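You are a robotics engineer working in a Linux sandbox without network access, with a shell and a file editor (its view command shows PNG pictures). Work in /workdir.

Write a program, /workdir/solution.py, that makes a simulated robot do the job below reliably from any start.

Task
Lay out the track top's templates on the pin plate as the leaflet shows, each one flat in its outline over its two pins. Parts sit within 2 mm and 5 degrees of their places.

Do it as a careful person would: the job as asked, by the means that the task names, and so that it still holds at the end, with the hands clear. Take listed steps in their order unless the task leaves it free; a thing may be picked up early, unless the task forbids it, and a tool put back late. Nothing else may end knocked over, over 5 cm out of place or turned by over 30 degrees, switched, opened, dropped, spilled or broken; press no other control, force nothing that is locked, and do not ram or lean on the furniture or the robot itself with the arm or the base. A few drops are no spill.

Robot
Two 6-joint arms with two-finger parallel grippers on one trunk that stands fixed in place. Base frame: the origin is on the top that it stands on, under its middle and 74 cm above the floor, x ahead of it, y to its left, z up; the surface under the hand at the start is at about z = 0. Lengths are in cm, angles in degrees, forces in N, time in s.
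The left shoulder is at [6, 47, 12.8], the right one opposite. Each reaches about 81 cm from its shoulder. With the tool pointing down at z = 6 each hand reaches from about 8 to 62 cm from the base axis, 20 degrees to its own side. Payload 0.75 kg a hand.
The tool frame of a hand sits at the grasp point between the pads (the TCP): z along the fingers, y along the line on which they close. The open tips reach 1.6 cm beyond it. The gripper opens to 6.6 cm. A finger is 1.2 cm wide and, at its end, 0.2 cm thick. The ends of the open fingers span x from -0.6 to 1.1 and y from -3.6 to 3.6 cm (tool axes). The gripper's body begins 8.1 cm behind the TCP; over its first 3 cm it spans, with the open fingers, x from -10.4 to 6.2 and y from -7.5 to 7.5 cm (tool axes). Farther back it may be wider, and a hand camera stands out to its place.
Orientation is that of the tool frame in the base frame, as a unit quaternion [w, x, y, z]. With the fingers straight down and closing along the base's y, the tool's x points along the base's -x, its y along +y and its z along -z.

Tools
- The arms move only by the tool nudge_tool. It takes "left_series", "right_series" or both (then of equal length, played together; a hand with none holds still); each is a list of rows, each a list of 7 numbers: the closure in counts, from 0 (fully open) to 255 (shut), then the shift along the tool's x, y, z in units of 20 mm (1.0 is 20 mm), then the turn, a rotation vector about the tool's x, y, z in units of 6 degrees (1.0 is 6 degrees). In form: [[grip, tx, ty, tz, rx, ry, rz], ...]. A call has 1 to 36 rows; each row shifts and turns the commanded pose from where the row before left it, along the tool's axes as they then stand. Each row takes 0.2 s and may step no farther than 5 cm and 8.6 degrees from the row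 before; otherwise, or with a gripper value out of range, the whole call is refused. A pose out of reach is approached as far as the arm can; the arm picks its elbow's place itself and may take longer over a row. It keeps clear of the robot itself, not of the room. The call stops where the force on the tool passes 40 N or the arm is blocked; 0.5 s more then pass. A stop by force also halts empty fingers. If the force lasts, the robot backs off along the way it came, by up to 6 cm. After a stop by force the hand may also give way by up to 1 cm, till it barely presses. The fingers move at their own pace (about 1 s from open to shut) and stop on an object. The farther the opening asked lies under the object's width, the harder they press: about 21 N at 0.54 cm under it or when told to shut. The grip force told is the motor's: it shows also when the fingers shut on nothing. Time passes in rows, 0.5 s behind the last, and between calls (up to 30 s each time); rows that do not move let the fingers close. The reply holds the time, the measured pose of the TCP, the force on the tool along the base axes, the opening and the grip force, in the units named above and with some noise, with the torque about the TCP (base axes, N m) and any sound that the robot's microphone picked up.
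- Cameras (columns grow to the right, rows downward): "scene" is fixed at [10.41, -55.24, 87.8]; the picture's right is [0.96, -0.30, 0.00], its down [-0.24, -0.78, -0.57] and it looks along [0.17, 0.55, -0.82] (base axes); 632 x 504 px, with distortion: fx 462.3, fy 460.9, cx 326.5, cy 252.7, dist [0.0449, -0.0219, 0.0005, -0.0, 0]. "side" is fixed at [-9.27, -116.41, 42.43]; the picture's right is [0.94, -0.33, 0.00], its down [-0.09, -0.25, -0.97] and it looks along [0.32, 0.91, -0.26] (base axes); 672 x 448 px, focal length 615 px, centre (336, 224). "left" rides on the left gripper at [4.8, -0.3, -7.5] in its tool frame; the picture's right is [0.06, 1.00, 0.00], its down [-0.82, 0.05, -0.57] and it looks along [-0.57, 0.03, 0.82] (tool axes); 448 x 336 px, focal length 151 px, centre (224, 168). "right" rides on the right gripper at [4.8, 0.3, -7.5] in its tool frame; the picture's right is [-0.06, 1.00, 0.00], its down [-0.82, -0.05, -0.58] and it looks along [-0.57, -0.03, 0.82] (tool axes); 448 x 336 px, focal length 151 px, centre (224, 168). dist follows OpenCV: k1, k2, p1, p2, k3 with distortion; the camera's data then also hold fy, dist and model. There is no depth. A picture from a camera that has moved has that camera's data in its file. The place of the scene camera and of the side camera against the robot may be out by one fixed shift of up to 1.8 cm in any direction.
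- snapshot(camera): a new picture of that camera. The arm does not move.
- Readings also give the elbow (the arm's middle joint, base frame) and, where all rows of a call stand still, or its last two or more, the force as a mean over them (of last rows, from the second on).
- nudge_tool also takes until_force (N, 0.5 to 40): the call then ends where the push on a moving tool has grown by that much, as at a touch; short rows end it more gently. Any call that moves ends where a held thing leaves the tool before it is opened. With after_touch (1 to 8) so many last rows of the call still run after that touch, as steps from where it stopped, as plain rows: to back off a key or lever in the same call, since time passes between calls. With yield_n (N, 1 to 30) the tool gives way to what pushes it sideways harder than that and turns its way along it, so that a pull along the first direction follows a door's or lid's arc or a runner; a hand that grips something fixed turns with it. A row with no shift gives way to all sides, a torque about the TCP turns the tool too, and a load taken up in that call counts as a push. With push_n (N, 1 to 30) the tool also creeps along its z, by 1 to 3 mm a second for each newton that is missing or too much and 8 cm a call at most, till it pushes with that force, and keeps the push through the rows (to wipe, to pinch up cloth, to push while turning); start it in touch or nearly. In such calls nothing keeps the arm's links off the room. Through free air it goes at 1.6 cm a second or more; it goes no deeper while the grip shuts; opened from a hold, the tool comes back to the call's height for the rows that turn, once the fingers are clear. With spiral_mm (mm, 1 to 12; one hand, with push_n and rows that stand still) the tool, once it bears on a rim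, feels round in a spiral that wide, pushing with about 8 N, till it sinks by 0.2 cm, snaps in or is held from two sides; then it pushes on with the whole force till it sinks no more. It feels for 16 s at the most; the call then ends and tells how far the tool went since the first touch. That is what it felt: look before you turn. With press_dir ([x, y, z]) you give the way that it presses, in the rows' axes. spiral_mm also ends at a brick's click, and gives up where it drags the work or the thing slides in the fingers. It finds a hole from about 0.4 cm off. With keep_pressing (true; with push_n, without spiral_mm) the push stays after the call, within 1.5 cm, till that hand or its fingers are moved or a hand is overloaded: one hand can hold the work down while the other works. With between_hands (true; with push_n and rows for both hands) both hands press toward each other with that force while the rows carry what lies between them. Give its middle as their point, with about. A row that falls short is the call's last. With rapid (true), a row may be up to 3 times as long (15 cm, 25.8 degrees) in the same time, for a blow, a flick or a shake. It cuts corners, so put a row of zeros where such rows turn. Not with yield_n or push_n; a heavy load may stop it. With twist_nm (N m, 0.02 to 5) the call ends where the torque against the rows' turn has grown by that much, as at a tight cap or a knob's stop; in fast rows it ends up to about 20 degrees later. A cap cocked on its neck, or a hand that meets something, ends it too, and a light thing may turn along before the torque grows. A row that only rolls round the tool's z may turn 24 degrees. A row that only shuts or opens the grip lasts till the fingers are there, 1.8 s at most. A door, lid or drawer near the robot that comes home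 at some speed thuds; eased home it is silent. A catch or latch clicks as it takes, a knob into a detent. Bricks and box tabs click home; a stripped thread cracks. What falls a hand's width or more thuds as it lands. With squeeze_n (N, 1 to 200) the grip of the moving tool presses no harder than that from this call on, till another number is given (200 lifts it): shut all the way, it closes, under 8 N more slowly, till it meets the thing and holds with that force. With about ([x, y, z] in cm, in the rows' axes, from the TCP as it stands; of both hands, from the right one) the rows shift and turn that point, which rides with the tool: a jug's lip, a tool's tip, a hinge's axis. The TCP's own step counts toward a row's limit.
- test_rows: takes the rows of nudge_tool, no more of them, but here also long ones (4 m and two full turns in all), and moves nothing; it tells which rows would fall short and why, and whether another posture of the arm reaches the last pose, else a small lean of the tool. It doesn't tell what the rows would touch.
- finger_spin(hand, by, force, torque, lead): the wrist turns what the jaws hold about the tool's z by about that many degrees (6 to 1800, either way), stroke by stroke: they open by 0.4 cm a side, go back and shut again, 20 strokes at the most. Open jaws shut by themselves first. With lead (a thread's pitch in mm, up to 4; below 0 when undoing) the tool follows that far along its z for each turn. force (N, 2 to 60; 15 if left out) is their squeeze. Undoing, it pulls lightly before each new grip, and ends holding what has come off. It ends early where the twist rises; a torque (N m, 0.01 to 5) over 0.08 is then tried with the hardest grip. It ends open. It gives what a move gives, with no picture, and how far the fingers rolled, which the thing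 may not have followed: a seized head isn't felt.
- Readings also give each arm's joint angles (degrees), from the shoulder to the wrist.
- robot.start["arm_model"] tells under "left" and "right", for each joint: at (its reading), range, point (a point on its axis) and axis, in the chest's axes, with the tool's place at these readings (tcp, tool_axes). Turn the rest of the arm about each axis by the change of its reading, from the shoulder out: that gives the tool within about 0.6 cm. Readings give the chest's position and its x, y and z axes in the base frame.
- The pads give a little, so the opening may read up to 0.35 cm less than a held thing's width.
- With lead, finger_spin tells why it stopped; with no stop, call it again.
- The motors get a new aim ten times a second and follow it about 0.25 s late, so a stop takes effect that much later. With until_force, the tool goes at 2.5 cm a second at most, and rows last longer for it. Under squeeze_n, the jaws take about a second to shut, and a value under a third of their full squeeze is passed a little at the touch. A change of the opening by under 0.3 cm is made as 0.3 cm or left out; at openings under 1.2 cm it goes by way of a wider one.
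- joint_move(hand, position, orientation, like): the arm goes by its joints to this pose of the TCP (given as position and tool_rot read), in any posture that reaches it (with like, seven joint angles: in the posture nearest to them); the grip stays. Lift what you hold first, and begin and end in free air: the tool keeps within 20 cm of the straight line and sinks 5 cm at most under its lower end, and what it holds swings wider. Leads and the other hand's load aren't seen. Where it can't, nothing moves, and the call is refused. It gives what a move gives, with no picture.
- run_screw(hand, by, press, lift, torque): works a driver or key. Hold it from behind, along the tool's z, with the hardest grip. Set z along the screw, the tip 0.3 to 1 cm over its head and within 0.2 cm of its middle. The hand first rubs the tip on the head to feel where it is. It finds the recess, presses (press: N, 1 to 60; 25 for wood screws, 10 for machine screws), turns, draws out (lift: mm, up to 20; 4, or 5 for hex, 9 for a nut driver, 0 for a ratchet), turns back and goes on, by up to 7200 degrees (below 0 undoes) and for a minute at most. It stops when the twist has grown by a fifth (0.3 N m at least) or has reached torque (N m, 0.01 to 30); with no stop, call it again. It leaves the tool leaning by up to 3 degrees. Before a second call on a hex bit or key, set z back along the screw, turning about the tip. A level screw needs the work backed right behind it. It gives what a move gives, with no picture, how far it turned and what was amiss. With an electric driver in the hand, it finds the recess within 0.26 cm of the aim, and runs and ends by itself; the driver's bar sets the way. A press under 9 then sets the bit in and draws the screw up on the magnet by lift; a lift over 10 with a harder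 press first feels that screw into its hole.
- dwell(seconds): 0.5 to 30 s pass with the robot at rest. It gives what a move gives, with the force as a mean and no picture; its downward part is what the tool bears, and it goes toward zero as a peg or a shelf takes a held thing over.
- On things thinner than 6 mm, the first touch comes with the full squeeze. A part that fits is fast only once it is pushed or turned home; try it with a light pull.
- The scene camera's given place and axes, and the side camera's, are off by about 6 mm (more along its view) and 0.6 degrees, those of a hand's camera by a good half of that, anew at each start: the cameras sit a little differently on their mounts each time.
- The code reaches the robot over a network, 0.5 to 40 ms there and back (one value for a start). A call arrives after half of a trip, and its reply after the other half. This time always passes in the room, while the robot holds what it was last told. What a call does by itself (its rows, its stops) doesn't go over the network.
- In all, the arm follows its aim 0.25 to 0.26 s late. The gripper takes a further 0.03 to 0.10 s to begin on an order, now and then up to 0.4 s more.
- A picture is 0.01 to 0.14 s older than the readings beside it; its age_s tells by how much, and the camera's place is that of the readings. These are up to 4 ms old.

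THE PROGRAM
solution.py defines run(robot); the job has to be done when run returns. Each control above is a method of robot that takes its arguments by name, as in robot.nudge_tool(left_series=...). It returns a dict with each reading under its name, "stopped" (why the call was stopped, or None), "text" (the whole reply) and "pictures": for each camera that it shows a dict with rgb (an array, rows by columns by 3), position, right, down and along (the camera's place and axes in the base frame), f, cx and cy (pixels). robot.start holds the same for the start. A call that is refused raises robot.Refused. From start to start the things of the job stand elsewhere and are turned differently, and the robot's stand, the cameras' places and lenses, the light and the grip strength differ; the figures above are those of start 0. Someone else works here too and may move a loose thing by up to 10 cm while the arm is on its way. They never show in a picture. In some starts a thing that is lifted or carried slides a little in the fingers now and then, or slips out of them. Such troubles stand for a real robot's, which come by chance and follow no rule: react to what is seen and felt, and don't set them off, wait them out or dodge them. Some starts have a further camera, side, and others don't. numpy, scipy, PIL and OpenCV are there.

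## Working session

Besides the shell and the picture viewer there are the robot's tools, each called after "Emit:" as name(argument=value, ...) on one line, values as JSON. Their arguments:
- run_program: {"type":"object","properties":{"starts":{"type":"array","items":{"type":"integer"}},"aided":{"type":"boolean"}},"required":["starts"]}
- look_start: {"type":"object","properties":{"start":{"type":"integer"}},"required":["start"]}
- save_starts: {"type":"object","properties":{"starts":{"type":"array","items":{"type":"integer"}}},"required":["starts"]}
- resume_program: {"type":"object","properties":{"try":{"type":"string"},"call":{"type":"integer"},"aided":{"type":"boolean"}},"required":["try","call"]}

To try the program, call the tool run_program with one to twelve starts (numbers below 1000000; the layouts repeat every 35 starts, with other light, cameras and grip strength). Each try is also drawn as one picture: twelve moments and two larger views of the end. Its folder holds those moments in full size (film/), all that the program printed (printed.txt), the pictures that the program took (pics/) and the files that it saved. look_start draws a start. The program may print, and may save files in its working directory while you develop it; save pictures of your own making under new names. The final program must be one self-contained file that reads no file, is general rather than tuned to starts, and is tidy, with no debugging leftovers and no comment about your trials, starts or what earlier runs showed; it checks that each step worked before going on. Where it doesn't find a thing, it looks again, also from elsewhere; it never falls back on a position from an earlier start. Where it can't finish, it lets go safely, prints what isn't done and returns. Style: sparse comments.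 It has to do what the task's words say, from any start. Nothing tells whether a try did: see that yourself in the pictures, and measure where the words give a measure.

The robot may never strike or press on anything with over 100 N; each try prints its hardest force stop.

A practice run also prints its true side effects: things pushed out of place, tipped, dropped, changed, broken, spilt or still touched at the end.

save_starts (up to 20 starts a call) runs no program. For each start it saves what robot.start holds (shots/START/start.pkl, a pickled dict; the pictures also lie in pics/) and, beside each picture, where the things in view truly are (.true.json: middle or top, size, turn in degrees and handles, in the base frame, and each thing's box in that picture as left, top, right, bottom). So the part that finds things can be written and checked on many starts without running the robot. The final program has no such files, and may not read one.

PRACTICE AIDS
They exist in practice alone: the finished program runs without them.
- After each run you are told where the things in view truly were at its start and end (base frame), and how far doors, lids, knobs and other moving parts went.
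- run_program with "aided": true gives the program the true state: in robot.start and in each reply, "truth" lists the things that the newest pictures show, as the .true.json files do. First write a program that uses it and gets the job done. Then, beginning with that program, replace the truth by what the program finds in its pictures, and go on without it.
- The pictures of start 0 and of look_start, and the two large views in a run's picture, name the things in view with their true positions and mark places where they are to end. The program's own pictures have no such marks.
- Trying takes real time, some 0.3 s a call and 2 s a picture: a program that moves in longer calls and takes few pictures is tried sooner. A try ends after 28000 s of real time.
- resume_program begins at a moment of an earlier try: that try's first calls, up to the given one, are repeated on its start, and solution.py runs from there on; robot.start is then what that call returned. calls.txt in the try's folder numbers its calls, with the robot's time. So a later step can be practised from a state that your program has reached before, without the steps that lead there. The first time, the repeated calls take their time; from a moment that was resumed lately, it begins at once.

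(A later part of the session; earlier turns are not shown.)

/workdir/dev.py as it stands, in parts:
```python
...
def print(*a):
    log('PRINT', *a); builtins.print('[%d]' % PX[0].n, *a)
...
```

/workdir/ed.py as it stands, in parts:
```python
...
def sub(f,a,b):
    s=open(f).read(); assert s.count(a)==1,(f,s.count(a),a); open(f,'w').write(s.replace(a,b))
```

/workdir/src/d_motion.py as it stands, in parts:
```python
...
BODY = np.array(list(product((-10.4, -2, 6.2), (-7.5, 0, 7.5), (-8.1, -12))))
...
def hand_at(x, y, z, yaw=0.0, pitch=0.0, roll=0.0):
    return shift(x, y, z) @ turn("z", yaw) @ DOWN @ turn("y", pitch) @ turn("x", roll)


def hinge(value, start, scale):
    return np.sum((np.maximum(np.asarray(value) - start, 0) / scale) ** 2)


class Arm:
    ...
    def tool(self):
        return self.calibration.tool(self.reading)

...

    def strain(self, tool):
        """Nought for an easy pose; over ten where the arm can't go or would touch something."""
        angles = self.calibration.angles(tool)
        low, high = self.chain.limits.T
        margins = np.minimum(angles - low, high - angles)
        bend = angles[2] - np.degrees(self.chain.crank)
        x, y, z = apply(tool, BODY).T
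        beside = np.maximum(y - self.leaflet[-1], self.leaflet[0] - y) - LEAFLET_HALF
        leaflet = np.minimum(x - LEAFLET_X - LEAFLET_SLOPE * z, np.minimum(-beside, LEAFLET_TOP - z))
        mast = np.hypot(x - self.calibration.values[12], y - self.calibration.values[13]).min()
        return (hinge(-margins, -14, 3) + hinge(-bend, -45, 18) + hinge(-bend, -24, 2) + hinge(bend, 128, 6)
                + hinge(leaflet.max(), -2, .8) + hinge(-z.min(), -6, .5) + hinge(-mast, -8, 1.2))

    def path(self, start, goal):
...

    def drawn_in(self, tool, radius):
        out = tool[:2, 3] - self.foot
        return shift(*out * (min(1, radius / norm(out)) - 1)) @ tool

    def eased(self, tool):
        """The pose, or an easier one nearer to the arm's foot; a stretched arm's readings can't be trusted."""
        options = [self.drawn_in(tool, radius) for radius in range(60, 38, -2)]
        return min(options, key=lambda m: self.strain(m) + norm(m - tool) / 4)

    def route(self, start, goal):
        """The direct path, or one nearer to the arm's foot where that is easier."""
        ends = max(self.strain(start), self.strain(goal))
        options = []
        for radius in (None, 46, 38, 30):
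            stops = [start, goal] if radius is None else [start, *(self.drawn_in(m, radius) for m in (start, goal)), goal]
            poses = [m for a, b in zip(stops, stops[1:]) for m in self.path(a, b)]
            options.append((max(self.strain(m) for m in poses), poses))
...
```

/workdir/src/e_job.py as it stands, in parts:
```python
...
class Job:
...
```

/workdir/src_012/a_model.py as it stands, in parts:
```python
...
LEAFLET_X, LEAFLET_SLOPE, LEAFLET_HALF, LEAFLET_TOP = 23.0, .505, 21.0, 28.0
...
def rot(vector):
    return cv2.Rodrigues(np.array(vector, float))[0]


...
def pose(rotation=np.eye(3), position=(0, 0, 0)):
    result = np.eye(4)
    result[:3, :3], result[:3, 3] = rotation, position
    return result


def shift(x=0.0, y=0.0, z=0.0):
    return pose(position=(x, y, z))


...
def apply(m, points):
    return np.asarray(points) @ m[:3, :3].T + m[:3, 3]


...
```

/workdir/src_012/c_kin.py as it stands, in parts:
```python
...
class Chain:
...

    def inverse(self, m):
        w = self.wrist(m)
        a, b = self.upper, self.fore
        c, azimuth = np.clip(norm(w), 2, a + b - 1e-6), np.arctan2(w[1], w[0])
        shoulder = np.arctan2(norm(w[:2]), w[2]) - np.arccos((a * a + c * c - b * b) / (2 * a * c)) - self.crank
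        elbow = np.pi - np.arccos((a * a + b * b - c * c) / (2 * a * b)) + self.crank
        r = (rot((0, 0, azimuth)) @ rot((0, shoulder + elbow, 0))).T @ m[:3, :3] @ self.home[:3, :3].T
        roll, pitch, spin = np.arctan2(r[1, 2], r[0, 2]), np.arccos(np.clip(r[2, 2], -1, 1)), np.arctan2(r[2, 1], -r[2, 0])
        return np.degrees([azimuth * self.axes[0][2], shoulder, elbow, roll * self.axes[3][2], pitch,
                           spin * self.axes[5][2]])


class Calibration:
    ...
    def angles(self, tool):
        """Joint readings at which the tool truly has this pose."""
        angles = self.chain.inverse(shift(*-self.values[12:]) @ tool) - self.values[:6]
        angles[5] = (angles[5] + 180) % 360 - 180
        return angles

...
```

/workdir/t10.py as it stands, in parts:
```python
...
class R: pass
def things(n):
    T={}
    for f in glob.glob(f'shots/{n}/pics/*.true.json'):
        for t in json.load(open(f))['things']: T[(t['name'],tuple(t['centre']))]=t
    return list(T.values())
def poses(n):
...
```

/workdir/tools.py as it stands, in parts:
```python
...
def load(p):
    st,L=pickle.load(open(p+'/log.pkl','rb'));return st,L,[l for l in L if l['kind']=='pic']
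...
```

```bash
cd /workdir && cat src/e_job.py; cat build.sh; cat drop.py; cat dev.py
```

```text
# ---------------------------------------------------------------- the job

Sighting = namedtuple("Sighting", "kind pose weight")
Plan = namedtuple("Plan", "cost arm grasp target slot")
HOVER, CARRY_Z, SAFE_Z = 5.0, 5.8, 8.5
RELAY_COST, INFEASIBLE = 1.6, 12.0
MOST_SETBACKS = 24


def grasps(kind, seating):
    """Tool poses in a template's frame that pinch its handle, each with its cost.

    For seating, only those that leave the template in the camera's view.
    """
    leans = (0, -10, 10, -20, 20) if seating else (0, -10, 10, -20, 20, -30, 30)
    for yaw, pitch in product((0, 180) if seating else (0, 180, 90, 270), leans):
        height = THICK + .38 + .6 * (abs(np.sin(np.radians(pitch))) + np.cos(np.radians(pitch)))
        grasp = hand_at(np.mean(KINDS[kind].handle), 0, height, yaw, pitch) @ shift(z=-1)
        yield grasp, (pitch / (27 if pitch > 0 else 20)) ** 2 + (.6 if yaw % 180 else 0.0)


def grasp_width(kind, grasp):
    return HANDLE_WIDTH if abs(grasp[1, 1]) > .7 else np.ptp(KINDS[kind].handle)


def targets(slot):
    return [slot_pose(slot) @ turn("z", yaw) for yaw in ((0, 180) if slot.kind == "hem band" else (0,))]


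def hole_miss(kind, m, target):
    """How far the worse hole lies beside its place."""
    holes = [(x, 0, 0) for x in KINDS[kind].holes]
    return norm((apply(m, holes) - apply(target, holes))[:, :2], axis=1).max()


def hole_height(kind, m, target):
    return apply(inv(target) @ m, [(x, 0, 0) for x in KINDS[kind].holes])[:, 2].max()


def extent(kind):
    return norm(KINDS[kind].outline, axis=1).max()


def colour_of(thing):
    return KINDS[thing.kind].colour


def distance(a, b):
    return norm(a[:2, 3] - b[:2, 3])


def alike(a, b, length, degrees):
    return distance(a, b) < length and norm(rotvec(inv(a) @ b)) < np.radians(degrees)


def cheapest(plans):
    return min(plans, key=lambda plan: plan.cost)


class Job:
    def __init__(self, robot):
        self.arms = [Arm(robot, "left"), Arm(robot, "right")]
        self.arm = self.arms[1]
        self.loose, self.laid, self.mishaps = [], [], []

    def open_slots(self, colour=None):
        return [s for s in SLOTS if s not in self.laid and colour in (None, colour_of(s))]

    def use(self, arm):
        """Only one arm is out at a time."""
        for other in self.arms:
            if other is not arm:
                self.arm = other
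                other.park()
        self.arm = arm
        arm.set_opening(OPENING)

    # ------------------------------------------------------------ seeing

    def calibrate(self, arm):
        """Looks at the plate from several postures until the arm's model foretells what the camera sees."""
        s, lines, learnt = arm.sign, printed_lines(SLOTS), arm.calibration.views
        views = [(-3, 6 * s, 19, 0, 12), (1, 8 * s, 12), (-5, -3 * s, 11, -90 * s), (1, 4 * s, 12, 180),
                 (-7, 14 * s, 13, -130 * s, -18), (0, -4 * s, 11, 40 * s, 0, 0), (-6, 2 * s, 12, -60 * s, 24),
                 (-9, 6 * s, 16), (3, 12 * s, 16, -45 * s), (-2, 0, 15, 0, 10)]
        self.use(arm)
        for spot in views * 2:
            arm.travel(arm.eased(hand_at(*spot)))
            view = arm.look()
            fit = fit_plate(view, view.camera, lines, spread(1, .5), (4, 3, 2, 1.5, 1.5)) if len(learnt) > 2 else None
            if fit is None or fit.share < .7:
                fit = search_plate(view, view.camera, 5 if learnt else 13)
            if fit.inliers > 150 and fit.share > .6:
                surprise = norm((fit.pose - view.camera)[:3, 3])
                arm.calibration.learn(view.read, arm.angles, fit)
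                if len(learnt) >= 7 and surprise < .2:
                    return
        if len(learnt) < 5:
            raise Setback(f"the {arm.side} camera does not find the pin plate")

    def sight(self, view, colour):
        """The loose templates of a colour in this view; they are remembered."""
        view, found = view.without(self.laid, colour), []
        for pixels in blobs(view.masks[colour]):
            ground = view.on_plane(pixels, BOARD_Z)
            middle = np.median(ground, 0)
            area = cv2.contourArea(cv2.convexHull(np.float32(ground[:, :2])))
            near = norm(middle[:2] - view.camera[:2, 3]) < 2.2 * view.camera[2, 3] + 5
            if 1.5 < area < 160 and near and middle[0] < LEAFLET_X + 7:
                score, kind, fit = recognise(view, {s.kind for s in self.open_slots(colour)}, pixels)
                if score > .42 and fit.inliers >= 15:
                    found.append(Sighting(kind, resting(view, kind, fit), score * fit.inliers))
        found.sort(key=lambda s: -s.weight)
        found = [s for i, s in enumerate(found) if all(distance(s.pose, t.pose) > 3 for t in found[:i])]
        for sighting in found:
            if all(s.weight < sighting.weight for s in self.loose if self.same(s, sighting)):
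                self.forget(sighting)
                self.loose.append(sighting)
        return found

    @staticmethod
    def same(a, b):
        return colour_of(a) == colour_of(b) and distance(a.pose, b.pose) < 3.2

    def forget(self, sighting):
        self.loose = [s for s in self.loose if not self.same(s, sighting)]

    def scan(self, arm, spot):
        self.use(arm)
        arm.travel(arm.eased(spot))
        view = arm.look()
        for colour in {colour_of(s) for s in self.open_slots()}:
            self.sight(view, colour)
        return view

    def survey(self):
        """Calibrates both arms, and finds the templates and how far the leaflet reaches to either side."""
        views = []
        for arm in self.arms[::-1]:
            self.calibrate(arm)
            views += [self.scan(arm, hand_at(x, y * arm.sign, 19, 0, 12)) for x, y in ((2, 5), (8, 27), (-13, 27))]
        scores = np.max([leaflet_evidence(view) for view in views], 0).sum(0)
        if scores.max() > 3.5:
            for arm in self.arms:
                arm.leaflet = LEAFLET_PLACES[scores > scores.max() - .6]

    def candidates(self, colour):
        """Known loose templates of a colour, any on the plate first. From afar, mirror twins may be mixed up."""
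        kinds = [s.kind for s in self.open_slots(colour)]
        known = sorted((s for s in self.loose if colour_of(s) == colour),
                       key=lambda s: (not on_plate(s.pose[:3, 3], 2), -s.weight))
        return [s if s.kind in kinds else s._replace(kind=kinds[0]) for s in known]

    def find(self, colour):
        """A loose template of this colour; while any is missing, looks around, beginning where the hand is."""
        near = self.arm.tool[:2, 3]
        places = [near, *product((-16, -3, 10), (-52, -36, -20, -3, 3, 20, 36, 52))]
        spots = []
        for (x, y), yaw in product(places, (0, 180)):
            spot = hand_at(x, y, 15, yaw, 10)
            arm = min(self.arms, key=lambda a: a.strain(spot) + (a is not self.arm))
            if arm.strain(spot) < 4:
                spots.append((norm(spot[:2, 3] - near) + yaw / 15, arm, spot))
        for _, arm, spot in sorted(spots, key=lambda s: s[0]):
            if len(self.candidates(colour)) >= len(self.open_slots(colour)):
                break
            self.scan(arm, spot)
        if not self.candidates(colour):
            raise Setback(f"no {colour} template is found")
        return self.candidates(colour)[0]

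    def locate(self, view):
        """Corrects a view's camera pose by the outlines that are still uncovered."""
        if self.open_slots():
            fit = fit_plate(view, view.camera, printed_lines(self.open_slots()), spread(.12, .04), (2.5, 2, 1.5))
            if fit.inliers >= 25 and fit.share > .5:
                view.camera = fit.pose
        return view

    def is_laid(self, view, slot):
        """Whether the slot's template lies flat over its pins, the right way round."""
        kind, view = slot.kind, view.without([s for s in self.laid if s != slot], colour_of(slot))
        fits = [fit_template(view, kind, inv(view.camera) @ slot_pose(slot) @ turn("z", yaw), spread((3, 3, 4), .3),
                             (4, 3, 2, 2)) for yaw in (0, 180)]
        fit = max(fits, key=lambda f: rating(view, kind, f))
        m = view.camera @ fit.pose
        return (fit.inliers >= 25 and fit.share > .6 and hole_height(kind, m, slot_pose(slot)) < .3
                and min(hole_miss(kind, m, target) for target in targets(slot)) < .18)

    def confirm(self, slot):
        """Checks a slot from where the hand is and, if in doubt, from above it."""
        for yaw in (None, 0, 180):
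            if yaw is not None:
                spot = hand_at(slot.x, slot.y, SAFE_Z + 1, yaw, 10)
                self.use(min(self.arms, key=lambda a: a.strain(spot) + (a is not self.arm)))
                self.arm.travel(self.arm.eased(spot))
            if self.is_laid(self.locate(self.arm.look()), slot):
                return True
        return False

    # ------------------------------------------------------------ planning

    def choose_slot(self, sighting):
        """Of two like templates, the one further left takes the place further left."""
        slots = sorted((s for s in self.open_slots() if s.kind == sighting.kind), key=lambda s: s.y)
        twins = [s for s in self.candidates(colour_of(sighting)) if not self.same(s, sighting)]
        return slots[-1] if sighting.pose[1, 3] > (twins[0].pose[1, 3] if twins else 0) else slots[0]

    def effort(self, arm, tool):
        """A pose of the hand in which something has gone wrong before counts as harder."""
        return arm.strain(tool) + 2 * sum(alike(tool, m, 1.5, 25) for m in self.mishaps)

    def picks(self, kind, source, seating):
        """The easiest ways to take a template."""
        plans = []
        for arm, (grasp, cost) in product(self.arms, grasps(kind, seating)):
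            tool = source @ grasp
            plans.append(Plan(cost + self.effort(arm, tool) + (tilt(tool) / 45) ** 2, arm, grasp, None, None))
        return sorted(plans, key=lambda plan: plan.cost)[:20]

    def best_move(self, picks, goals):
        return cheapest(p._replace(cost=p.cost + self.effort(p.arm, goal @ p.grasp), target=goal)
                        for p, goal in product(picks, goals))

    def rests(self, sighting):
        """Free level places for a template: before the board, where both hands reach, and beside the plate."""
        others = [s for s in self.loose if not self.same(s, sighting)]
        for yaw in range(0, 360, 45):
            depth = apply(turn("z", yaw), at_height(KINDS[sighting.kind].outline, 0))[:, 0].max()
            places = [(BOARD_LOW[0] - 1 - depth, y, 0) for y in (0, 5, -5, 10, -10)]
            for place in places + list(product((-3, 6), (-31, -23, 23, 31), [BOARD_Z])):
                rest = shift(*place) @ turn("z", yaw)
                if all(distance(rest, s.pose) > extent(s.kind) + extent(sighting.kind) + .5 for s in others):
                    yield rest

    def plan(self, sighting):
        """The move straight to the slot or, where that is awkward, to a rest for a new grip."""
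        kind, slot = sighting.kind, self.choose_slot(sighting)
        best = self.best_move(self.picks(kind, sighting.pose, True), targets(slot))._replace(slot=slot)
        if best.cost > RELAY_COST:
            picks = self.picks(kind, sighting.pose, False)
            for rest in self.rests(sighting):
                first = self.best_move(picks, [rest])
                cost = first.cost + RELAY_COST + distance(rest, sighting.pose) / 200
                if cost < best.cost:
                    cost += self.best_move(self.picks(kind, rest, True), targets(slot)).cost
                    best = cheapest([best, first._replace(cost=cost)])
        return best

    # ------------------------------------------------------------ handling

    def close_in(self, sighting):
        """Brings a hand over the template until the view from there agrees with the plan."""
        for _ in range(5):
            plan = self.plan(sighting)
            self.forget(sighting)
            if plan.cost > INFEASIBLE:
                raise Setback(f"the {sighting.kind} is out of reach")
            self.use(plan.arm)
            self.arm.travel(sighting.pose @ shift(z=HOVER) @ plan.grasp)
            seen = self.sight(self.arm.look(), colour_of(sighting))
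            if not seen:
                raise Setback(f"the {sighting.kind} is not where it was")
            fresh = min(seen, key=lambda s: distance(s.pose, sighting.pose))
            if fresh.kind == "hem band" and fresh.pose[:2, 0] @ sighting.pose[:2, 0] < 0:
                fresh = fresh._replace(pose=fresh.pose @ turn("z", 180))
            if fresh.kind == sighting.kind and alike(fresh.pose, sighting.pose, 1.5, 12):
                return fresh, plan
            sighting = fresh
        raise Setback(f"the {sighting.kind} is not seen clearly")

    def pick(self, sighting, grasp):
        """Pinches the handle and lifts the template."""
        arm, kind, m = self.arm, sighting.kind, sighting.pose
        width = grasp_width(kind, grasp)
        arm.set_opening(width + 2.2)
        arm.approach(m @ shift(z=2.2) @ grasp)
        view = arm.look().without(self.laid, colour_of(sighting))
        fit = fit_template(view, kind, inv(view.camera) @ m, spread(1.5, .15), (4, 3, 2, 2))
        if fit.share < .5:
            raise Setback(f"the {kind} has moved")
        m = resting(view, kind, fit)
        arm.set_opening(width + 1.4)
        for height in (1.4, .5, 0, 0, 0):
            arm.approach(m @ shift(z=height) @ grasp)
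            if np.all(abs((inv(m @ grasp) @ arm.tool)[:3, 3]) < .2):
                break
        arm.set_opening(0, wait=True)
        if not width - .4 < arm.width < width + .3:
            raise Setback(f"the fingers missed the {kind}")
        self.forget(sighting)
        arm.load = Load(kind, inv(arm.tool) @ m)
        arm.rise(arm.tool[2, 3] + 1.5)
        arm.approach(arm.holding(shift(*m[:2, 3], max(CARRY_Z, m[2, 3] + 2.5)) @ turn("z", heading(m))))
        self.check_hold()

    def check_hold(self):
        if self.arm.width < .5:
            raise Setback(f"the {self.arm.load.kind} has slipped out")

    def measure(self, settled=True):
        """Finds how the template sits in the fingers; returns its pose."""
        arm = self.arm
        self.check_hold()
        kind, view = arm.load.kind, arm.look()
        held = inv(view.camera) @ arm.tool @ arm.load.pose
        score, fit = fit_held(view.without(self.laid, colour_of(arm.load)), kind, held, settled)
        if score > .35 and fit.inliers >= 14:
            held = fit.pose
        elif not settled:
            raise Setback(f"the {kind} is not seen in the fingers")
        arm.load = Load(kind, inv(arm.tool) @ view.camera @ held)
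        return self.locate(view).camera @ held

    def carry(self, target):
        self.arm.travel(self.arm.holding(shift(z=CARRY_Z - target[2, 3]) @ target))
        self.check_hold()

    def line_up(self, target):
        """Steers by the camera until a swing of the shoulder alone will bring the holes onto the pins.

        Returns the target as the arm's model has to take it.
        """
        arm, kind = self.arm, self.arm.load.kind
        for step, clearance in enumerate([1.6, 1.0] + [.7] * 10):
            m = self.measure(settled=step > 0)
            believed = arm.tool @ arm.load.pose @ inv(m) @ target
            drop = m[2, 3] - target[2, 3] - PIN_HEIGHT
            if step > 1 and hole_miss(kind, arm.swing(arm.holding(m), -drop) @ m, target) < .06 + .005 * step:
                break
            entry = arm.holding(shift(z=PIN_HEIGHT) @ believed)
            arm.approach(arm.swing(entry, clearance) @ entry)
        return believed

    def seat(self, target):
        """Lowers the holes over the pins and presses the template home."""
        arm, kind = self.arm, self.arm.load.kind
        for _ in range(5):
            believed = self.line_up(target)
            for depth in (.25, -.2):
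                if self.height_over(believed) > PIN_HEIGHT - .3:
                    arm.approach(arm.swing(arm.tool, depth - self.height_over(believed)) @ arm.tool, touching=True)
            if self.height_over(believed) < PIN_HEIGHT - .25:
                for depth, enough in ((-.1, .15), (-.4, .22), (-.8, .35)):
                    arm.approach(arm.holding(shift(z=depth) @ believed), touching=True)
                    if self.height_over(believed) < enough:
                        return
            arm.rise(arm.tool[2, 3] + 2.2)
        raise Setback(f"the {kind} does not go onto its pins")

    def height_over(self, target):
        return hole_height(self.arm.load.kind, self.arm.tool @ self.arm.load.pose, target)

    def set_down(self, rest):
        arm, kind = self.arm, self.arm.load.kind
        self.carry(rest)
        for height in (2.2, 1.1, .3, -.3):
            arm.approach(arm.holding(shift(z=height) @ rest), touching=height < 1)
        self.let_go()
        self.loose.append(Sighting(kind, rest, np.inf))

    def let_go(self):
        arm = self.arm
        arm.set_opening(min(OPENING, max(arm.width, HANDLE_WIDTH) + 1.1), wait=True)
        arm.load = None
        arm.rise(arm.tool[2, 3] + 2.2)
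        arm.set_opening(OPENING)
        arm.rise(SAFE_Z)

    def move_one(self, sighting):
        for slot in self.open_slots(colour_of(sighting)):
            if distance(slot_pose(slot), sighting.pose) < .7 and self.confirm(slot):
                self.forget(sighting)
                self.laid.append(slot)
                return
        sighting, plan = self.close_in(sighting)
        self.pick(sighting, plan.grasp)
        if plan.slot is None:
            self.set_down(plan.target)
            return
        self.measure(settled=False)
        self.carry(plan.target)
        self.seat(plan.target)
        self.let_go()
        if not self.confirm(plan.slot):
            raise Setback(f"the {plan.slot.name} does not lie flat in its outline")
        self.laid.append(plan.slot)

    def empty_hand(self):
        """What the hand still holds after a setback is set down on the nearest free place."""
        arm = self.arm
        if arm.load and arm.width > .5:
            m = arm.tool @ arm.load.pose
            arm.rise(arm.tool[2, 3] + CARRY_Z + .5 - m[2, 3])
            self.set_down(min(self.rests(Sighting(arm.load.kind, m, 0)),
                              key=lambda rest: arm.strain(arm.holding(rest)) + distance(rest, m) / 10))
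        else:
            self.let_go()

    def recover(self):
        """Frees the hand; returns whether that worked."""
        for _ in range(3):
            try:
                self.empty_hand()
                return True
            except Setback as setback:
                print(setback)
        return False

    def inspect(self):
        """Looks at all templates once more; one that no longer lies right counts as loose again."""
        for slot in sorted(self.laid, key=lambda s: s.y * -self.arm.sign):
            if not self.confirm(slot):
                self.laid.remove(slot)
                raise Setback(f"the {slot.name} no longer lies in its outline")

    def work(self):
        self.survey()
        for _ in range(MOST_SETBACKS):
            try:
                for _ in range(3 * len(SLOTS)):
                    if self.open_slots():
                        self.move_one(self.find(colour_of(self.open_slots()[0])))
                self.inspect()
                return
            except Setback as setback:
                print(setback)
                self.mishaps.append(self.arm.tool)
                if not self.recover():
                    return

    def withdraw(self):
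        for self.arm in (self.arm, *self.arms):
            try:
                if not self.arm.parked:
                    self.let_go()
                    self.arm.park()
            except Setback as setback:
                print(setback)


def run(robot):
    job = Job(robot)
    try:
        job.work()
    except Setback as setback:
        print(setback)
    job.withdraw()
    missing = [slot.name for slot in job.open_slots()]
    print("Not laid: " + ", ".join(missing) if missing else "All templates lie in their outlines.")
#!/bin/bash
cd /workdir; cat src/*.py > solution.py
if [ "$1" != final ]; then cat dev.py $2 >> solution.py; fi
python3 -c "import ast;ast.parse(open('solution.py').read())"

# ======== development only: drops the load now and then
import random
RND = random.Random(); DROPS = [0]; PLAN = [None]
_play = Arm.play
def play(s, rows):
    if PLAN[0] is None or not s.load: return _play(s, rows)
    k = max(1, int(len(rows) * PLAN[0])); PLAN[0] = None; DROPS[0] += 1
    first = [list(r) for r in rows[:k]]
    first[-1][0] = 180
    _play(s, first + [[180, 0, 0, 0, 0, 0, 0]] + [[255, 0, 0, 0, 0, 0, 0]] * 2)
    log('DROP', s.load.kind, brief(s.tool @ s.load.pose))
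    r = PX[0].snapshot(camera=s.side)
    for t in r.get('truth') or []:
        if t['name'].startswith(s.load.kind): log('DROP lies', t['centre'], t['yaw'], 'tilt', t['tilt'], t['foot_top_z'])
    s.lose_track(); raise Setback('dropped')
Arm.play = play
def _arm_drop(s, target):
    if DROPS[0] < 7 and RND.random() < .45: PLAN[0] = RND.choice([RND.uniform(.3, .8), RND.uniform(.7, 1), RND.uniform(.7, 1), 1.0])
wrap(Job, 'carry', before=_arm_drop)


# ======== development hooks
import pickle, time, traceback
np.set_printoptions(precision=2, suppress=True, linewidth=200)
REC = []
def strip(r):
    r = dict(r); r['pictures'] = {c: {k: v for k, v in p.items() if k != 'rgb'} for c, p in (r.get('pictures') or {}).items()}
    if not r.get('stopped'): r['text'] = ''
    return r
class Proxy:
    def __init__(s, robot):
        s.robot = robot; s.start = robot.start; s.Refused = robot.Refused; s.t = 0; s.n = 0; s.truth = None
        REC.append(('start', None, strip(robot.start)))
    def __getattr__(s, name):
        def call(**k):
            try: r = getattr(s.robot, name)(**k)
            except s.robot.Refused as e:
                REC.append((name, k, str(e))); print('REFUSED', name, e); raise
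            s.n += 1; s.t = r.get('t', s.t)
            REC.append((name, k, strip(r)))
            if r.get('stopped'): log('STOPPED', r['stopped'])
            return r
        return call
PX = [None]
import io, builtins
LOG = io.StringIO()
def log(*a): builtins.print('[%d %.0fs]' % (PX[0].n, PX[0].t), *a, file=LOG)
def print(*a):
    log('PRINT', *a); builtins.print('[%d]' % PX[0].n, *a)
def brief(m): return '%s yaw %.1f tilt %.1f' % (m[:3, 3], heading(m), tilt(m))
def wrap(cls, name, after=None, before=None):
    f = getattr(cls, name)
    def g(s, *a, **k):
        if before: before(s, *a, **k)
        r = f(s, *a, **k)
        if after: after(r, s, *a, **k)
        return r
    setattr(cls, name, g)
wrap(Calibration, 'learn', before=lambda s, r, q, f: log('learn', JOB[0].arm.side, f.inliers, '%.2f' % f.share, (f.pose - s.camera(r, q))[:3, 3]))
wrap(Job, 'survey', after=lambda r, s: [log('loose', x.kind, brief(x.pose), '%.0f' % x.weight) for x in s.loose] + [log('leaflet', s.arm.leaflet[[0, -1]])])
JOB = [None]
wrap(Job, '__init__', after=lambda r, s, *a: JOB.__setitem__(0, s))
DATA = []
def note(tag, view, **k):
    i = max(i for i, r in enumerate(REC) if r[0] == 'snapshot'); r = REC[i][2]
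    DATA.append(dict(tag=tag, pic=next(iter(r['pictures'].values())), truth=r.get('truth'), call=i, shot=sum(x[0] == 'snapshot' for x in REC), camera=view.camera.copy(), laid=[s.name for s in JOB[0].laid], **k))
wrap(Job, 'plan', after=lambda p, s, x: log('plan', x.kind, brief(x.pose), '%.0f' % x.weight, '-> %.2f' % p.cost, p.arm.side, 'gyaw %.0f lean %.0f' % (heading(p.grasp @ DOWN), np.degrees(np.arcsin(p.grasp[2, 0]))), p.slot.name if p.slot else 'REST ' + brief(p.target)))
wrap(Job, 'pick', after=lambda r, s, x, g: log('picked width %.2f' % s.arm.width, to_vector(g @ s.arm.load.pose)[3:]))
wrap(Job, 'sight', after=lambda r, s, v, c: note('sight', v, colour=c, found=[tuple(x) for x in r]))
TG = [None]
wrap(Job, 'seat', before=lambda s, t: TG.__setitem__(0, t), after=lambda r, s, t: (TG.__setitem__(0, None), log('seated', to_vector(inv(t) @ s.arm.tool @ s.arm.load.pose)[3:], 'F', REC[-1][2].get(s.arm.side + '_force'))))
LAST = {}
_fh = fit_held
def fit_held(view, kind, start, *a):
    LAST['held'] = _fh(view, kind, start, *a); note('held', view, kind=kind, start=start, args=a); return LAST['held']
def _meas(r, s, *a, **k):
    arm = s.arm; kind, held = LAST['load']; e = to_vector(inv(held) @ arm.load.pose); score, f = LAST['held']
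    slid = 'slid %.2f %.1f fit %d %.2f %.2f' % (norm(e[3:]), np.degrees(norm(e[:3])), f.inliers, f.share, score) + (' %s %s' % (e[3:], np.degrees(e[:3]).round(1)) if norm(e[3:]) > .25 else '')
    if TG[0] is not None:
        p = arm.swing(arm.holding(r), TG[0][2, 3] + PIN_HEIGHT - r[2, 3]) @ r; d = to_vector(inv(TG[0]) @ p)
        log('  aim z %.2f' % (r[2, 3] - PLATE_Z), 'at', d[3:5], np.degrees(d[:3]).round(1), 'miss %.2f' % hole_miss(kind, p, TG[0]), slid)
    else: log('  meas', slid)
wrap(Job, 'measure', after=_meas, before=lambda s, *a, **k: LAST.__setitem__('load', s.arm.load))
wrap(Job, 'recover', before=lambda s: (TG.__setitem__(0, None), log('RECOVER', s.arm.side, s.arm.width, brief(s.arm.tool))))
BL = [None]
wrap(Job, 'line_up', before=lambda s, t: (BL.__setitem__(0, None), log('  lineup')), after=lambda r, s, t: BL.__setitem__(0, r))
def _push(r, arm, goal, touching=False):
    if BL[0] is not None and TG[0] is not None and arm.load:
        m = arm.tool @ arm.load.pose; d = to_vector(inv(BL[0]) @ m)
        log('  push %.2f' % (inv(BL[0]) @ goal @ arm.load.pose)[2, 3], d[3:], 'h %.2f' % hole_height(arm.load.kind, m, BL[0]), REC[-1][2].get(arm.side + '_force'))
wrap(Arm, 'approach', after=_push)
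_ft = fit_template
FITS = []
def fit_template(view, kind, *a, **k):
    f = _ft(view, kind, *a, **k); FITS[:] = FITS[-1:] + [(view, kind, f)]; return f
def _laid(r, s, v, slot):
    f = FITS[0][2]; d = to_vector(inv(slot_pose(slot)) @ v.camera @ f.pose); note('laid', v, slot=slot.name)
    log('is_laid', slot.name, r, d[3:], np.degrees(d[:3]).round(1), '%d %.2f' % f[2:], 'r %.2f %.2f' % tuple(rating(*x) for x in FITS))
wrap(Job, 'is_laid', after=_laid)
_run = run
def run(robot):
    PX[0] = Proxy(robot)
    try: _run(PX[0])
    except Exception as e: log(traceback.format_exc()); print('CRASH', repr(e)[:200])
    finally:
        pickle.dump(REC, open('rec.pkl', 'wb')); pickle.dump(DATA, open('notes.pkl', 'wb')); open('log.txt', 'w').write(LOG.getvalue())
```

```bash
cd /workdir && ls runs | tail -20; cat lib.py; cat t10.py; cat rep.py; cat ed.py; cat see.py
```

```text
012_start10
012_start12
012_start14
012_start15
012_start16
012_start17
012_start19
012_start20
012_start21
012_start22
012_start67
012_start8
013_start10
013_start16
013_start17
013_start8
014_start23
014_start24
014_start25
014_start26
import glob
for f in sorted(glob.glob('/workdir/src/[a-e]_*.py')): exec(compile(open(f).read(),f,'exec'))
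import pickle,time
from tools import *
np.set_printoptions(precision=2,suppress=True,linewidth=200)
def draw(view,kind,m,s=4,pad=25,box=None):
    im=np.clip(view.rgb*170,0,255).astype(np.uint8)
    o=view.project(apply(m,at_height(KINDS[kind].outline,THICK)))
    lo=np.clip(o.min(0)-pad,0,view.size-20).astype(int);hi=np.clip(o.max(0)+pad,lo+10,view.size).astype(int)
    im=cv2.resize(im[lo[1]:hi[1],lo[0]:hi[0]],None,fx=s,fy=s,interpolation=cv2.INTER_CUBIC)
    f=lambda p:np.int32(((p-lo+.5)*s-.5)*16)
    cv2.polylines(im,[f(o)],True,(255,255,255),1,cv2.LINE_AA,4)
    c=view.project(apply(m,handle_corners(kind)))
    for idx in([0,2,6,4],[1,3,7,5]): cv2.polylines(im,[f(c[idx])],True,(0,255,255),1,cv2.LINE_AA,4)
    pts,pix,n,sg,_=template_marks(view,m,kind,2)
    for p in pix: cv2.circle(im,tuple(f(p).tolist()),20,(255,0,255) if KINDS[kind].colour not in('red','pink','purple') else (0,255,0),-1,cv2.LINE_AA,4)
    return im
SL={s.name:s for s in SLOTS}
def data(*pats):
    import os
    from see import picmap
    out=[]
    for p in pats:
        for r in sorted(glob.glob('/workdir/runs/'+p+'*')):
            if os.path.exists(r+'/data.pkl'): out+=pickle.load(open(r+'/data.pkl','rb'))
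            elif os.path.exists(r+'/notes.pkl'):
                f=list(picmap(r).values());out+=[dict(d,run=r,file=f[d['shot']-1]) for d in pickle.load(open(r+'/notes.pkl','rb'))]
    return out
def view_of(d):
    v=View(dict(d['pic'],rgb=cv2.imread(d['file'])[...,::-1]));v.camera=d['camera'];return v
from lib import *
import json,sys
class R: pass
def things(n):
    T={}
    for f in glob.glob(f'shots/{n}/pics/*.true.json'):
        for t in json.load(open(f))['things']: T[(t['name'],tuple(t['centre']))]=t
    return list(T.values())
def poses(n):
    T=things(n);P=[t for t in T if 'pin plate' in t['name']][0]['centre'];out=[]
    for t in T:
        if 'template' not in t['name']: continue
        k=t['name'][:-9];x,y,z=np.array(t['centre'])-(P[0],P[1],0)
        d={(1,0):BOARD_HIGH[0]-x,(-1,0):x-BOARD_LOW[0],(0,1):BOARD_HIGH[1]-y,(0,-1):y-BOARD_LOW[1]}
        o=np.array(min(d,key=lambda q:abs(d[q])))
        m=shift(x,y,z)@pose(rot(np.radians(t['tilt'])*np.array([-o[1],o[0],0])))@turn('z',t['yaw']+(-90 if k=='collar' else 90))@shift(z=-1)
        out.append(Sighting(k,m,100))
    return P,out
if __name__=='__main__':
  tot=0
  for n in range(35):
    r=R();r.start=pickle.load(open(f'shots/{n}/start.pkl','rb'));j=Job(r);P,j.loose=poses(n)
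    for a in j.arms: a.calibration.values[12:14]=-np.array(P[:2])
    s='';t0=time.time()
    while j.open_slots():
        c=j.candidates(colour_of(j.open_slots()[0]))
        if not c: s+=' MISSING';break
        p=j.plan(c[0]);sl=j.choose_slot(c[0])
        if p.slot is None: tot+=1
        if p.cost>2.6: s+=' | %s %.1f %s%s(%.0f,%.0f) t%.0f g%.0f/%.0f'%(c[0].kind,p.cost,p.arm.side[0],'' if p.slot else '*',*c[0].pose[:2,3],tilt(c[0].pose),heading(p.grasp@DOWN),np.degrees(np.arcsin(p.grasp[2,0])))
        j.forget(c[0]);j.laid.append(sl)
    print(n,'%.0fs'%(time.time()-t0),s)
  print('relays',tot)
import sys,glob,re,os
for r in sorted(glob.glob('runs/'+sys.argv[1]+'*')):
    L=open(r+'/log.txt').read().split('\n');print('==',r[5:],'loose',sum('loose' in l for l in L),[l.split('leaflet')[1] for l in L if '] leaflet' in l],'relays',sum('picked' in l for l in L)-sum('seated' in l for l in L),'aims',sum(' aim ' in l for l in L))
    prev=None;ins=False
    for l in L:
        m=re.search(r'slid (\S+) (\S+) fit \d+ \S+ (\S+)',l)
        if m and (float(m[1])>.35 or float(m[2])>3 or float(m[3])<.5): print('   ',re.sub(r'at \[.*miss','miss',l)[:150])
        m=re.search(r'plan ([a-z ]+)\[([^\]]+)\].*-> (\S+)',l)
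        if m:
            p=[float(x) for x in m[2].split()]
            if prev and prev[0]==m[1] and 1.5<((p[0]-prev[1][0])**2+(p[1]-prev[1][1])**2)**.5<12: print('    MOVED',l[:80],prev[1])
            if float(m[3])>6: print('    HARD',l[:130])
            prev=(m[1],p)
        if 'picked' in l: prev=None;n=0
        if 'lineup' in l:
            n+=1
            if n>1: print('    RETRY',l[:14],end='\n')
        if 'PRINT' in l and 'All temp' not in l or 'REFUSED' in l or 'DROP' in l: print('   ',l[:170])
        if 'is_laid' in l and 'False' in l and '-v' in sys.argv: print('   ',l[:130])
V='src/b_vision.py';J='src/e_job.py';K='src/c_kin.py';M='src/d_motion.py';A='src/a_model.py'
def sub(f,a,b):
    s=open(f).read(); assert s.count(a)==1,(f,s.count(a),a); open(f,'w').write(s.replace(a,b))
import sys,glob,cv2,numpy as np
from tools import sheet
def picmap(run):
    f=[x for x in sorted(glob.glob(run+'/pics/*.png'),key=lambda x:int(x.split('/')[-1].split('_')[0])) if not x.split('/')[-1].startswith('000_')]
    calls=[int(l.split()[0]) for l in open(run+'/calls.txt') if 'snapshot' in l]
    return dict(zip(calls,f))
if __name__=='__main__':
    run=glob.glob('runs/'+sys.argv[1]+'*')[0];m=picmap(run);s=float(sys.argv[2])
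    ims=[]
    for c in sys.argv[3:]:
        c=min(m,key=lambda k:abs(k-int(c)))
        im=cv2.imread(m[c])[...,::-1].copy();cv2.putText(im,str(c),(4,16),0,.5,(255,0,255));ims.append(im)
    sheet(ims,'v/a.png',min(len(ims),max(1,int(1800/448/s))),s)
```

```bash
cd /workdir && cat > t30.py <<'E'
import pickle,glob,numpy as np,sys
np.set_printoptions(precision=1,suppress=True,linewidth=200)
for d in sorted(sum([glob.glob('runs/%s_*'%p) for p in sys.argv[1:]],[])):
    try: R=pickle.load(open(d+'/rec.pkl','rb'))
    except Exception as e: continue
    out=[]
    for side,s in(('left',1),('right',-1)):
        E=np.array([[*r[2][side+'_elbow'],i] for i,r in enumerate(R) if isinstance(r[2],dict) and side+'_elbow' in r[2]])
        foot=np.array(R[0][2]['arm_model'][side]['point'][0])
        o=s*(E[:,1]-foot[1]); b=foot[0]-E[:,0]
        i=np.argsort(-o)[:3]
        out.append('%s foot %s out %s at %s back %.1f'%(side,foot,o[i],E[i,3].astype(int),b.max()))
    print(d[5:],*out)
E
python3 t30.py 012 013 014
```

```text
012_start10 left foot [ 6.  47.  -4.8] out [3.7 3.2 1.9] at [120  43 122] back 6.1 right foot [  6.  -47.   -4.8] out [2.3 1.7 1.4] at [ 22 177 186] back 5.8
012_start12 left foot [ 6.  47.  -4.8] out [3.2 1.  0.8] at [ 43 138 147] back 6.2 right foot [  6.  -47.   -4.8] out [2.6 1.  0.9] at [ 22 448 450] back 6.1
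012_start14 left foot [ 6.  47.  -4.8] out [3.  0.8 0.8] at [ 43 104 103] back 6.3 right foot [  6.  -47.   -4.8] out [3.1 1.3 1.1] at [ 22 181 172] back 6.1
012_start15 left foot [ 6.  47.  -4.8] out [3.7 2.8 1.8] at [43 70 72] back 6.1 right foot [  6.  -47.   -4.8] out [2.9 1.2 0.9] at [ 22 194 185] back 6.3
012_start16 left foot [ 6.  47.  -4.8] out [2.6 1.  0.9] at [ 43 146 460] back 6.0 right foot [  6.  -47.   -4.8] out [2.9 1.5 0.9] at [ 22 222 231] back 6.3
012_start17 left foot [ 6.  47.  -4.8] out [3.3 0.7 0.7] at [47 77 81] back 6.0 right foot [  6.  -47.   -4.8] out [1.7 0.6 0.6] at [ 26 405  76] back 4.5
012_start19 left foot [ 6.  47.  -4.8] out [4.  1.6 1.5] at [ 43 124 115] back 6.3 right foot [  6.  -47.   -4.8] out [3.  0.7 0.7] at [22 95 92] back 6.2
012_start20 left foot [ 6.  47.  -4.8] out [3.4 1.6 1.5] at [43 90 99] back 6.4 right foot [  6.  -47.   -4.8] out [3.  2.7 2.1] at [ 22 120 122] back 6.1
012_start21 left foot [ 6.  47.  -4.8] out [3.2 2.  1.2] at [ 43  45 116] back 6.2 right foot [  6.  -47.   -4.8] out [4.1 2.7 1.6] at [180  22 182] back 6.1
012_start22 left foot [ 6.  47.  -4.8] out [3.4 1.5 0.7] at [43 45 20] back 6.3 right foot [  6.  -47.   -4.8] out [2.5 2.5 0.8] at [183  22  54] back 6.1
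012_start67 left foot [ 6.  47.  -4.8] out [5.4 1.6 1.6] at [43 45 54] back 6.1 right foot [  6.  -47.   -4.8] out [0.8 0.8 0.8] at [142 144 145] back 6.1
012_start8 left foot [ 6.  47.  -4.8] out [4.1 0.8 0.8] at [ 43 380 384] back 6.2 right foot [  6.  -47.   -4.8] out [3.1 3.  1.7] at [ 22 190 192] back 6.2
013_start10 left foot [ 6.  47.  -4.8] out [3.7 3.4 2.1] at [111  43 113] back 6.2 right foot [  6.  -47.   -4.8] out [2.5 1.5 1.5] at [ 22 187 196] back 5.9
013_start16 left foot [ 6.  47.  -4.8] out [2.8 1.1 0.8] at [ 43 119  91] back 6.1 right foot [  6.  -47.   -4.8] out [2.9 1.2 1. ] at [ 22 166 175] back 6.1
013_start17 left foot [ 6.  47.  -4.8] out [3.3 1.8 1.4] at [ 43 125 134] back 6.1 right foot [  6.  -47.   -4.8] out [2.  1.2 1.1] at [ 22 160 151] back 6.2
013_start8 left foot [ 6.  47.  -4.8] out [4.  0.8 0.8] at [ 43 213 207] back 6.2 right foot [  6.  -47.   -4.8] out [3.2 3.2 1.9] at [ 22 188 190] back 6.3
014_start23 left foot [ 6.  47.  -4.8] out [6.2 1.2 1.1] at [ 43 238 466] back 6.1 right foot [  6.  -47.   -4.8] out [5.6 2.9 2.3] at [ 22 330 339] back 6.2
014_start24 left foot [ 6.  47.  -4.8] out [6.2 3.4 3.3] at [43 54 45] back 6.0 right foot [  6.  -47.   -4.8] out [5.8 2.8 2.6] at [ 22 183 192] back 6.4
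014_start25 left foot [ 6.  47.  -4.8] out [2.6 0.8 0.8] at [ 43 329 102] back 6.1 right foot [  6.  -47.   -4.8] out [2.7 0.8 0.8] at [ 22 418 415] back 6.0
014_start26 left foot [ 6.  47.  -4.8] out [8.2 8.2 8.2] at [667 668 634] back 8.4 right foot [  6.  -47.   -4.8] out [18.9 13.4  7.3] at [597 581 593] back 17.4
```

```bash
cd /workdir && rm -rf src_014 && cp -r src src_014 && cat > e1.py <<'E'
from ed import *
sub(K,'''    def inverse(self, m):
''','''    def elbow(self, angles):
        """Where the elbow stands over the ground, from the arm's foot."""
        azimuth, shoulder = np.radians(angles[:2])
        return rot(self.axes[0] * azimuth)[:2, 0] * self.upper * np.sin(shoulder + self.crank)

    def inverse(self, m):
''')
sub(K,'''        roll, pitch, spin = np.arctan2(r[1, 2], r[0, 2]), np.arccos(np.clip(r[2, 2], -1, 1)), np.arctan2(r[2, 1], -r[2, 0])
''','''        roll, spin = np.arctan2(r[1, 2], r[0, 2]), np.arctan2(r[2, 1], -r[2, 0])
        pitch = np.arccos(np.clip(r[2, 2], -1, 1))
''')
sub(M,'''    def strain(self, tool):
''','''    def into_leaflet(self, points):
        """How far any of the points lies behind the leaflet's face; below nought if all are clear of it."""
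        x, y, z = np.transpose(points)
        within = LEAFLET_HALF - np.maximum(y - self.leaflet[-1], self.leaflet[0] - y)
        return np.min([x - LEAFLET_X - LEAFLET_SLOPE * z, within, LEAFLET_TOP - z], 0).max()

    def strain(self, tool):
''')
sub(M,'''        x, y, z = apply(tool, BODY).T
        beside = np.maximum(y - self.leaflet[-1], self.leaflet[0] - y) - LEAFLET_HALF
        leaflet = np.minimum(x - LEAFLET_X - LEAFLET_SLOPE * z, np.minimum(-beside, LEAFLET_TOP - z))
        mast = np.hypot(x - self.calibration.values[12], y - self.calibration.values[13]).min()
        return (hinge(-margins, -14, 3) + hinge(-bend, -45, 18) + hinge(-bend, -24, 2) + hinge(bend, 128, 6)
                + hinge(leaflet.max(), -2, .8) + hinge(-z.min(), -6, .5) + hinge(-mast, -8, 1.2))
''','''        body = apply(tool, BODY)
        mast = norm(body[:, :2] - self.calibration.values[12:14], axis=1).min()
        outward = self.sign * self.chain.elbow(angles)[1]
        return (hinge(-margins, -14, 3) + hinge(-bend, -45, 18) + hinge(-bend, -24, 2) + hinge(bend, 128, 6)
                + hinge(self.into_leaflet(body), -2, .8) + hinge(-body[:, 2].min(), -6, .5) + hinge(-mast, -8, 1.2)
                + hinge(outward, 2.5, 1.2))
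''')
sub(M,'''    def drawn_in(self, tool, radius):
        out = tool[:2, 3] - self.foot
        return shift(*out * (min(1, radius / norm(out)) - 1)) @ tool

    def eased(self, tool):
        """The pose, or an easier one nearer to the arm's foot; a stretched arm's readings can't be trusted."""
        options = [self.drawn_in(tool, radius) for radius in range(60, 38, -2)]
        return min(options, key=lambda m: self.strain(m) + norm(m - tool) / 4)

    def route(self, start, goal):
        """The direct path, or one nearer to the arm's foot where that is easier."""
        ends = max(self.strain(start), self.strain(goal))
        options = []
        for radius in (None, 46, 38, 30):
            stops = [start, goal] if radius is None else [start, *(self.drawn_in(m, radius) for m in (start, goal)), goal]
''','''    def within(self, tool, nearest, farthest):
        """The pose, moved to between these distances from the arm's foot."""
        out = tool[:2, 3] - self.foot
        return shift(*out * (np.clip(norm(out), nearest, farthest) / norm(out) - 1)) @ tool

    def eased(self, tool):
        """The pose, or an easier one near it; a stretched arm's readings can't be trusted."""
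        options = [self.within(tool, 18 + step, 60 - 1.5 * step) for step in range(15)]
        return min(options, key=lambda m: self.strain(m) + norm(m - tool) / 4)

    def route(self, start, goal):
        """The direct path, or one at another distance from the arm's foot where that is easier."""
        ends = max(self.strain(start), self.strain(goal))
        options = []
        for ring in (None, (24, 46), (28, 38), (30, 30)):
            stops = [start, *(self.within(m, *ring) for m in (start, goal) if ring), goal]
''')
sub(J,'''            if 1.5 < area < 160 and near and middle[0] < LEAFLET_X + 7:
''','''            drawing = middle[0] > LEAFLET_X + 7 or self.arm.into_leaflet([middle]) > 1.5
            if 1.5 < area < 160 and near and not drawing:
''')
E
python3 e1.py && cat > t31.py <<'E'
from lib import *
from t10 import poses,R
r=R();r.start=pickle.load(open('shots/0/start.pkl','rb'));j=Job(r)
for a in j.arms:
    print(a.chain.elbow(a.angles)+a.chain.points[0][:2], r.start[a.side+'_elbow'])
X=[]
for n in range(35):
    P,L=poses(n); X+=[(*s.pose[:2,3],n,s.pose[0,3]+P[0],s.pose[1,3]+P[1]) for s in L]
X=np.array(X);print(X.min(0),X.max(0));print(X[np.argsort(-X[:,0])[:6]]);print(X[np.argsort(X[:,0])[:10]])
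for a in j.arms:
  for px in (31,26):
    a.calibration.values[12:14]=(-px,-.5)
    m=hand_at(-13,27*a.sign,19,0,12);e=a.eased(m);print(a.side,px,a.strain(m),e[:3,3],a.strain(e),a.chain.elbow(a.calibration.angles(e)))
E
python3 t31.py; python3 t10.py
```

```text
[10.58 41.67] [10.61, 41.72, 42.61]
[ 17.75 -30.63] [17.72, -30.6, 35.81]
[-23.1  -40.04   0.     7.9  -39.54] [22.9 40.7 34.  53.5 41.2]
[[ 22.9  -28.8   24.    48.9  -28.3 ]
 [ 22.5  -29.7    6.    53.5  -29.2 ]
 [ 22.42 -34.2    1.    53.42 -33.7 ]
 [ 22.4   38.19  26.    48.4   38.69]
 [ 22.21  40.7   27.    53.21  41.2 ]
 [ 22.17  37.1   29.    53.17  37.6 ]]
[[-23.1  -12.4   18.     7.9  -11.9 ]
 [-23.1   19.4   33.     7.9   19.9 ]
 [-20.5  -22.2   28.    10.5  -21.7 ]
 [-16.4  -10.1   33.    14.6   -9.6 ]
 [-14.3   22.3   28.    16.7   22.8 ]
 [-14.3   23.8   12.    16.7   24.3 ]
 [-13.98  28.9   24.    12.02  29.4 ]
 [-13.18  24.1   21.    17.82  24.6 ]
 [-13.18 -21.3   12.    17.82 -20.8 ]
 [-13.01  23.9   22.    17.99  24.4 ]]
left 31 0.49342733494260366 [-12.42  26.06  19.  ] 0.0 [-2.04  2.49]
left 26 10.122694174434102 [-11.55  22.97  19.  ] 0.005900314042604959 [-1.39  2.59]
right 31 0.055605168330770165 [-13. -27.  19.] 0.055605168330770165 [-2.19 -2.78]
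right 26 6.664389351939114 [-11.92 -23.84  19.  ] 0.017796225027002555 [-1.37 -2.66]
0 1s 
1 1s  | right front 3.7 l(-11,40) t11 g180/20 | pocket 3.2 r(22,-34) t16 g0/20
2 1s  | right front 3.7 l*(-11,36) t11 g-90/20
3 1s 
4 1s  | sleeve 2.8 l*(17,4) t0 g90/-10
5 1s 
6 2s  | hem band 3.1 r*(19,-6) t0 g90/20 | collar 2.7 r*(22,-30) t0 g90/10
7 1s  | right front 3.1 l*(-10,38) t0 g90/20
8 1s  | right front 3.1 l*(-7,40) t8 g-90/20
9 1s  | right front 3.4 l(-12,36) t9 g180/20
10 1s  | left hood 2.6 r*(18,-12) t0 g-90/10
11 1s 
12 1s 
13 1s  | collar 10.5 r*(22,-31) t27 g90/30
14 1s 
15 1s  | left front 3.0 r*(-7,-40) t12 g180/10 | right front 4.3 l*(-11,36) t12 g-90/20
16 1s  | pocket 6.8 l*(22,25) t20 g-90/30
17 1s 
18 1s  | left front 3.8 r*(-23,-12) t0 g90/20
19 1s 
20 1s  | left front 5.3 r*(-13,-35) t13 g90/-30 | left hood 2.6 r*(18,-13) t0 g90/10 | hem band 3.6 l(20,3) t0 g0/-20
21 1s 
22 2s  | back 3.0 l*(-9,37) t0 g90/20 | sleeve 3.1 r*(-11,-35) t11 g90/20 | right hood 6.2 l*(22,30) t18 g-90/20
23 1s  | right front 3.6 l*(-5,39) t10 g90/20
24 1s  | collar 3.0 r*(23,-29) t0 g-90/20
25 1s 
26 2s  | right front 4.3 l*(-11,35) t0 g90/20
27 1s  | right hood 4.7 l*(22,41) t11 g-90/20
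28 1s  | right front 3.7 l*(-11,35) t9 g-90/20
29 1s  | pocket 16.1 l*(22,37) t19 g90/-30
30 2s  | pocket 6.5 l*(21,33) t23 g0/30 | hem band 2.9 r*(18,-4) t0 g90/10
31 1s 
32 1s  | collar 11.7 r*(22,-31) t17 g0/30
33 1s  | pocket 28.4 l*(21,29) t25 g90/30 | hem band 2.7 l*(20,8) t0 g-90/10
34 2s  | sleeve 3.0 r*(-11,-38) t0 g90/20 | hem band 4.2 r*(19,-1) t0 g90/20
relays 95
```

```bash
cd /workdir && python3 - <<'E'
from t10 import things
print([ (t['name'],t['centre']) for t in things(0) if 'template' not in t['name']])
E
sed -i "s|    s='';t0=time.time()|    ly=[t for t in things(n) if 'leaflet' in t['name']][0]['centre'][1]-P[1]\n    for a in j.arms: a.leaflet=np.array([ly-1,ly+1])\n    s='';t0=time.time()|" t10.py && python3 t10.py > /tmp/new.txt; sed -i 's|hinge(outward, 2.5, 1.2)|hinge(outward, 92.5, 1.2)|' src/d_motion.py; python3 t10.py > /tmp/old.txt; sed -i 's|hinge(outward, 92.5, 1.2)|hinge(outward, 2.5, 1.2)|' src/d_motion.py; diff <(cut -d' ' -f1,3- /tmp/old.txt) <(cut -d' ' -f1,3- /tmp/new.txt); grep -E ' ([5-9]|[1-9][0-9])\.[0-9] [lr]' /tmp/new.txt
```

```text
[('pin plate', [31.0, 0.5, 1.9]), ('lay plan board', [36.2, 0.5, 0.5]), ('lay plan leaflet', [63.9, 0.7, 13.3])]
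16 1s  | pocket 5.4 l*(22,25) t20 g-90/20
20 1s  | left front 5.3 r*(-13,-35) t13 g90/-30 | left hood 2.6 r*(18,-13) t0 g90/10 | hem band 3.6 l(20,3) t0 g0/-20
```

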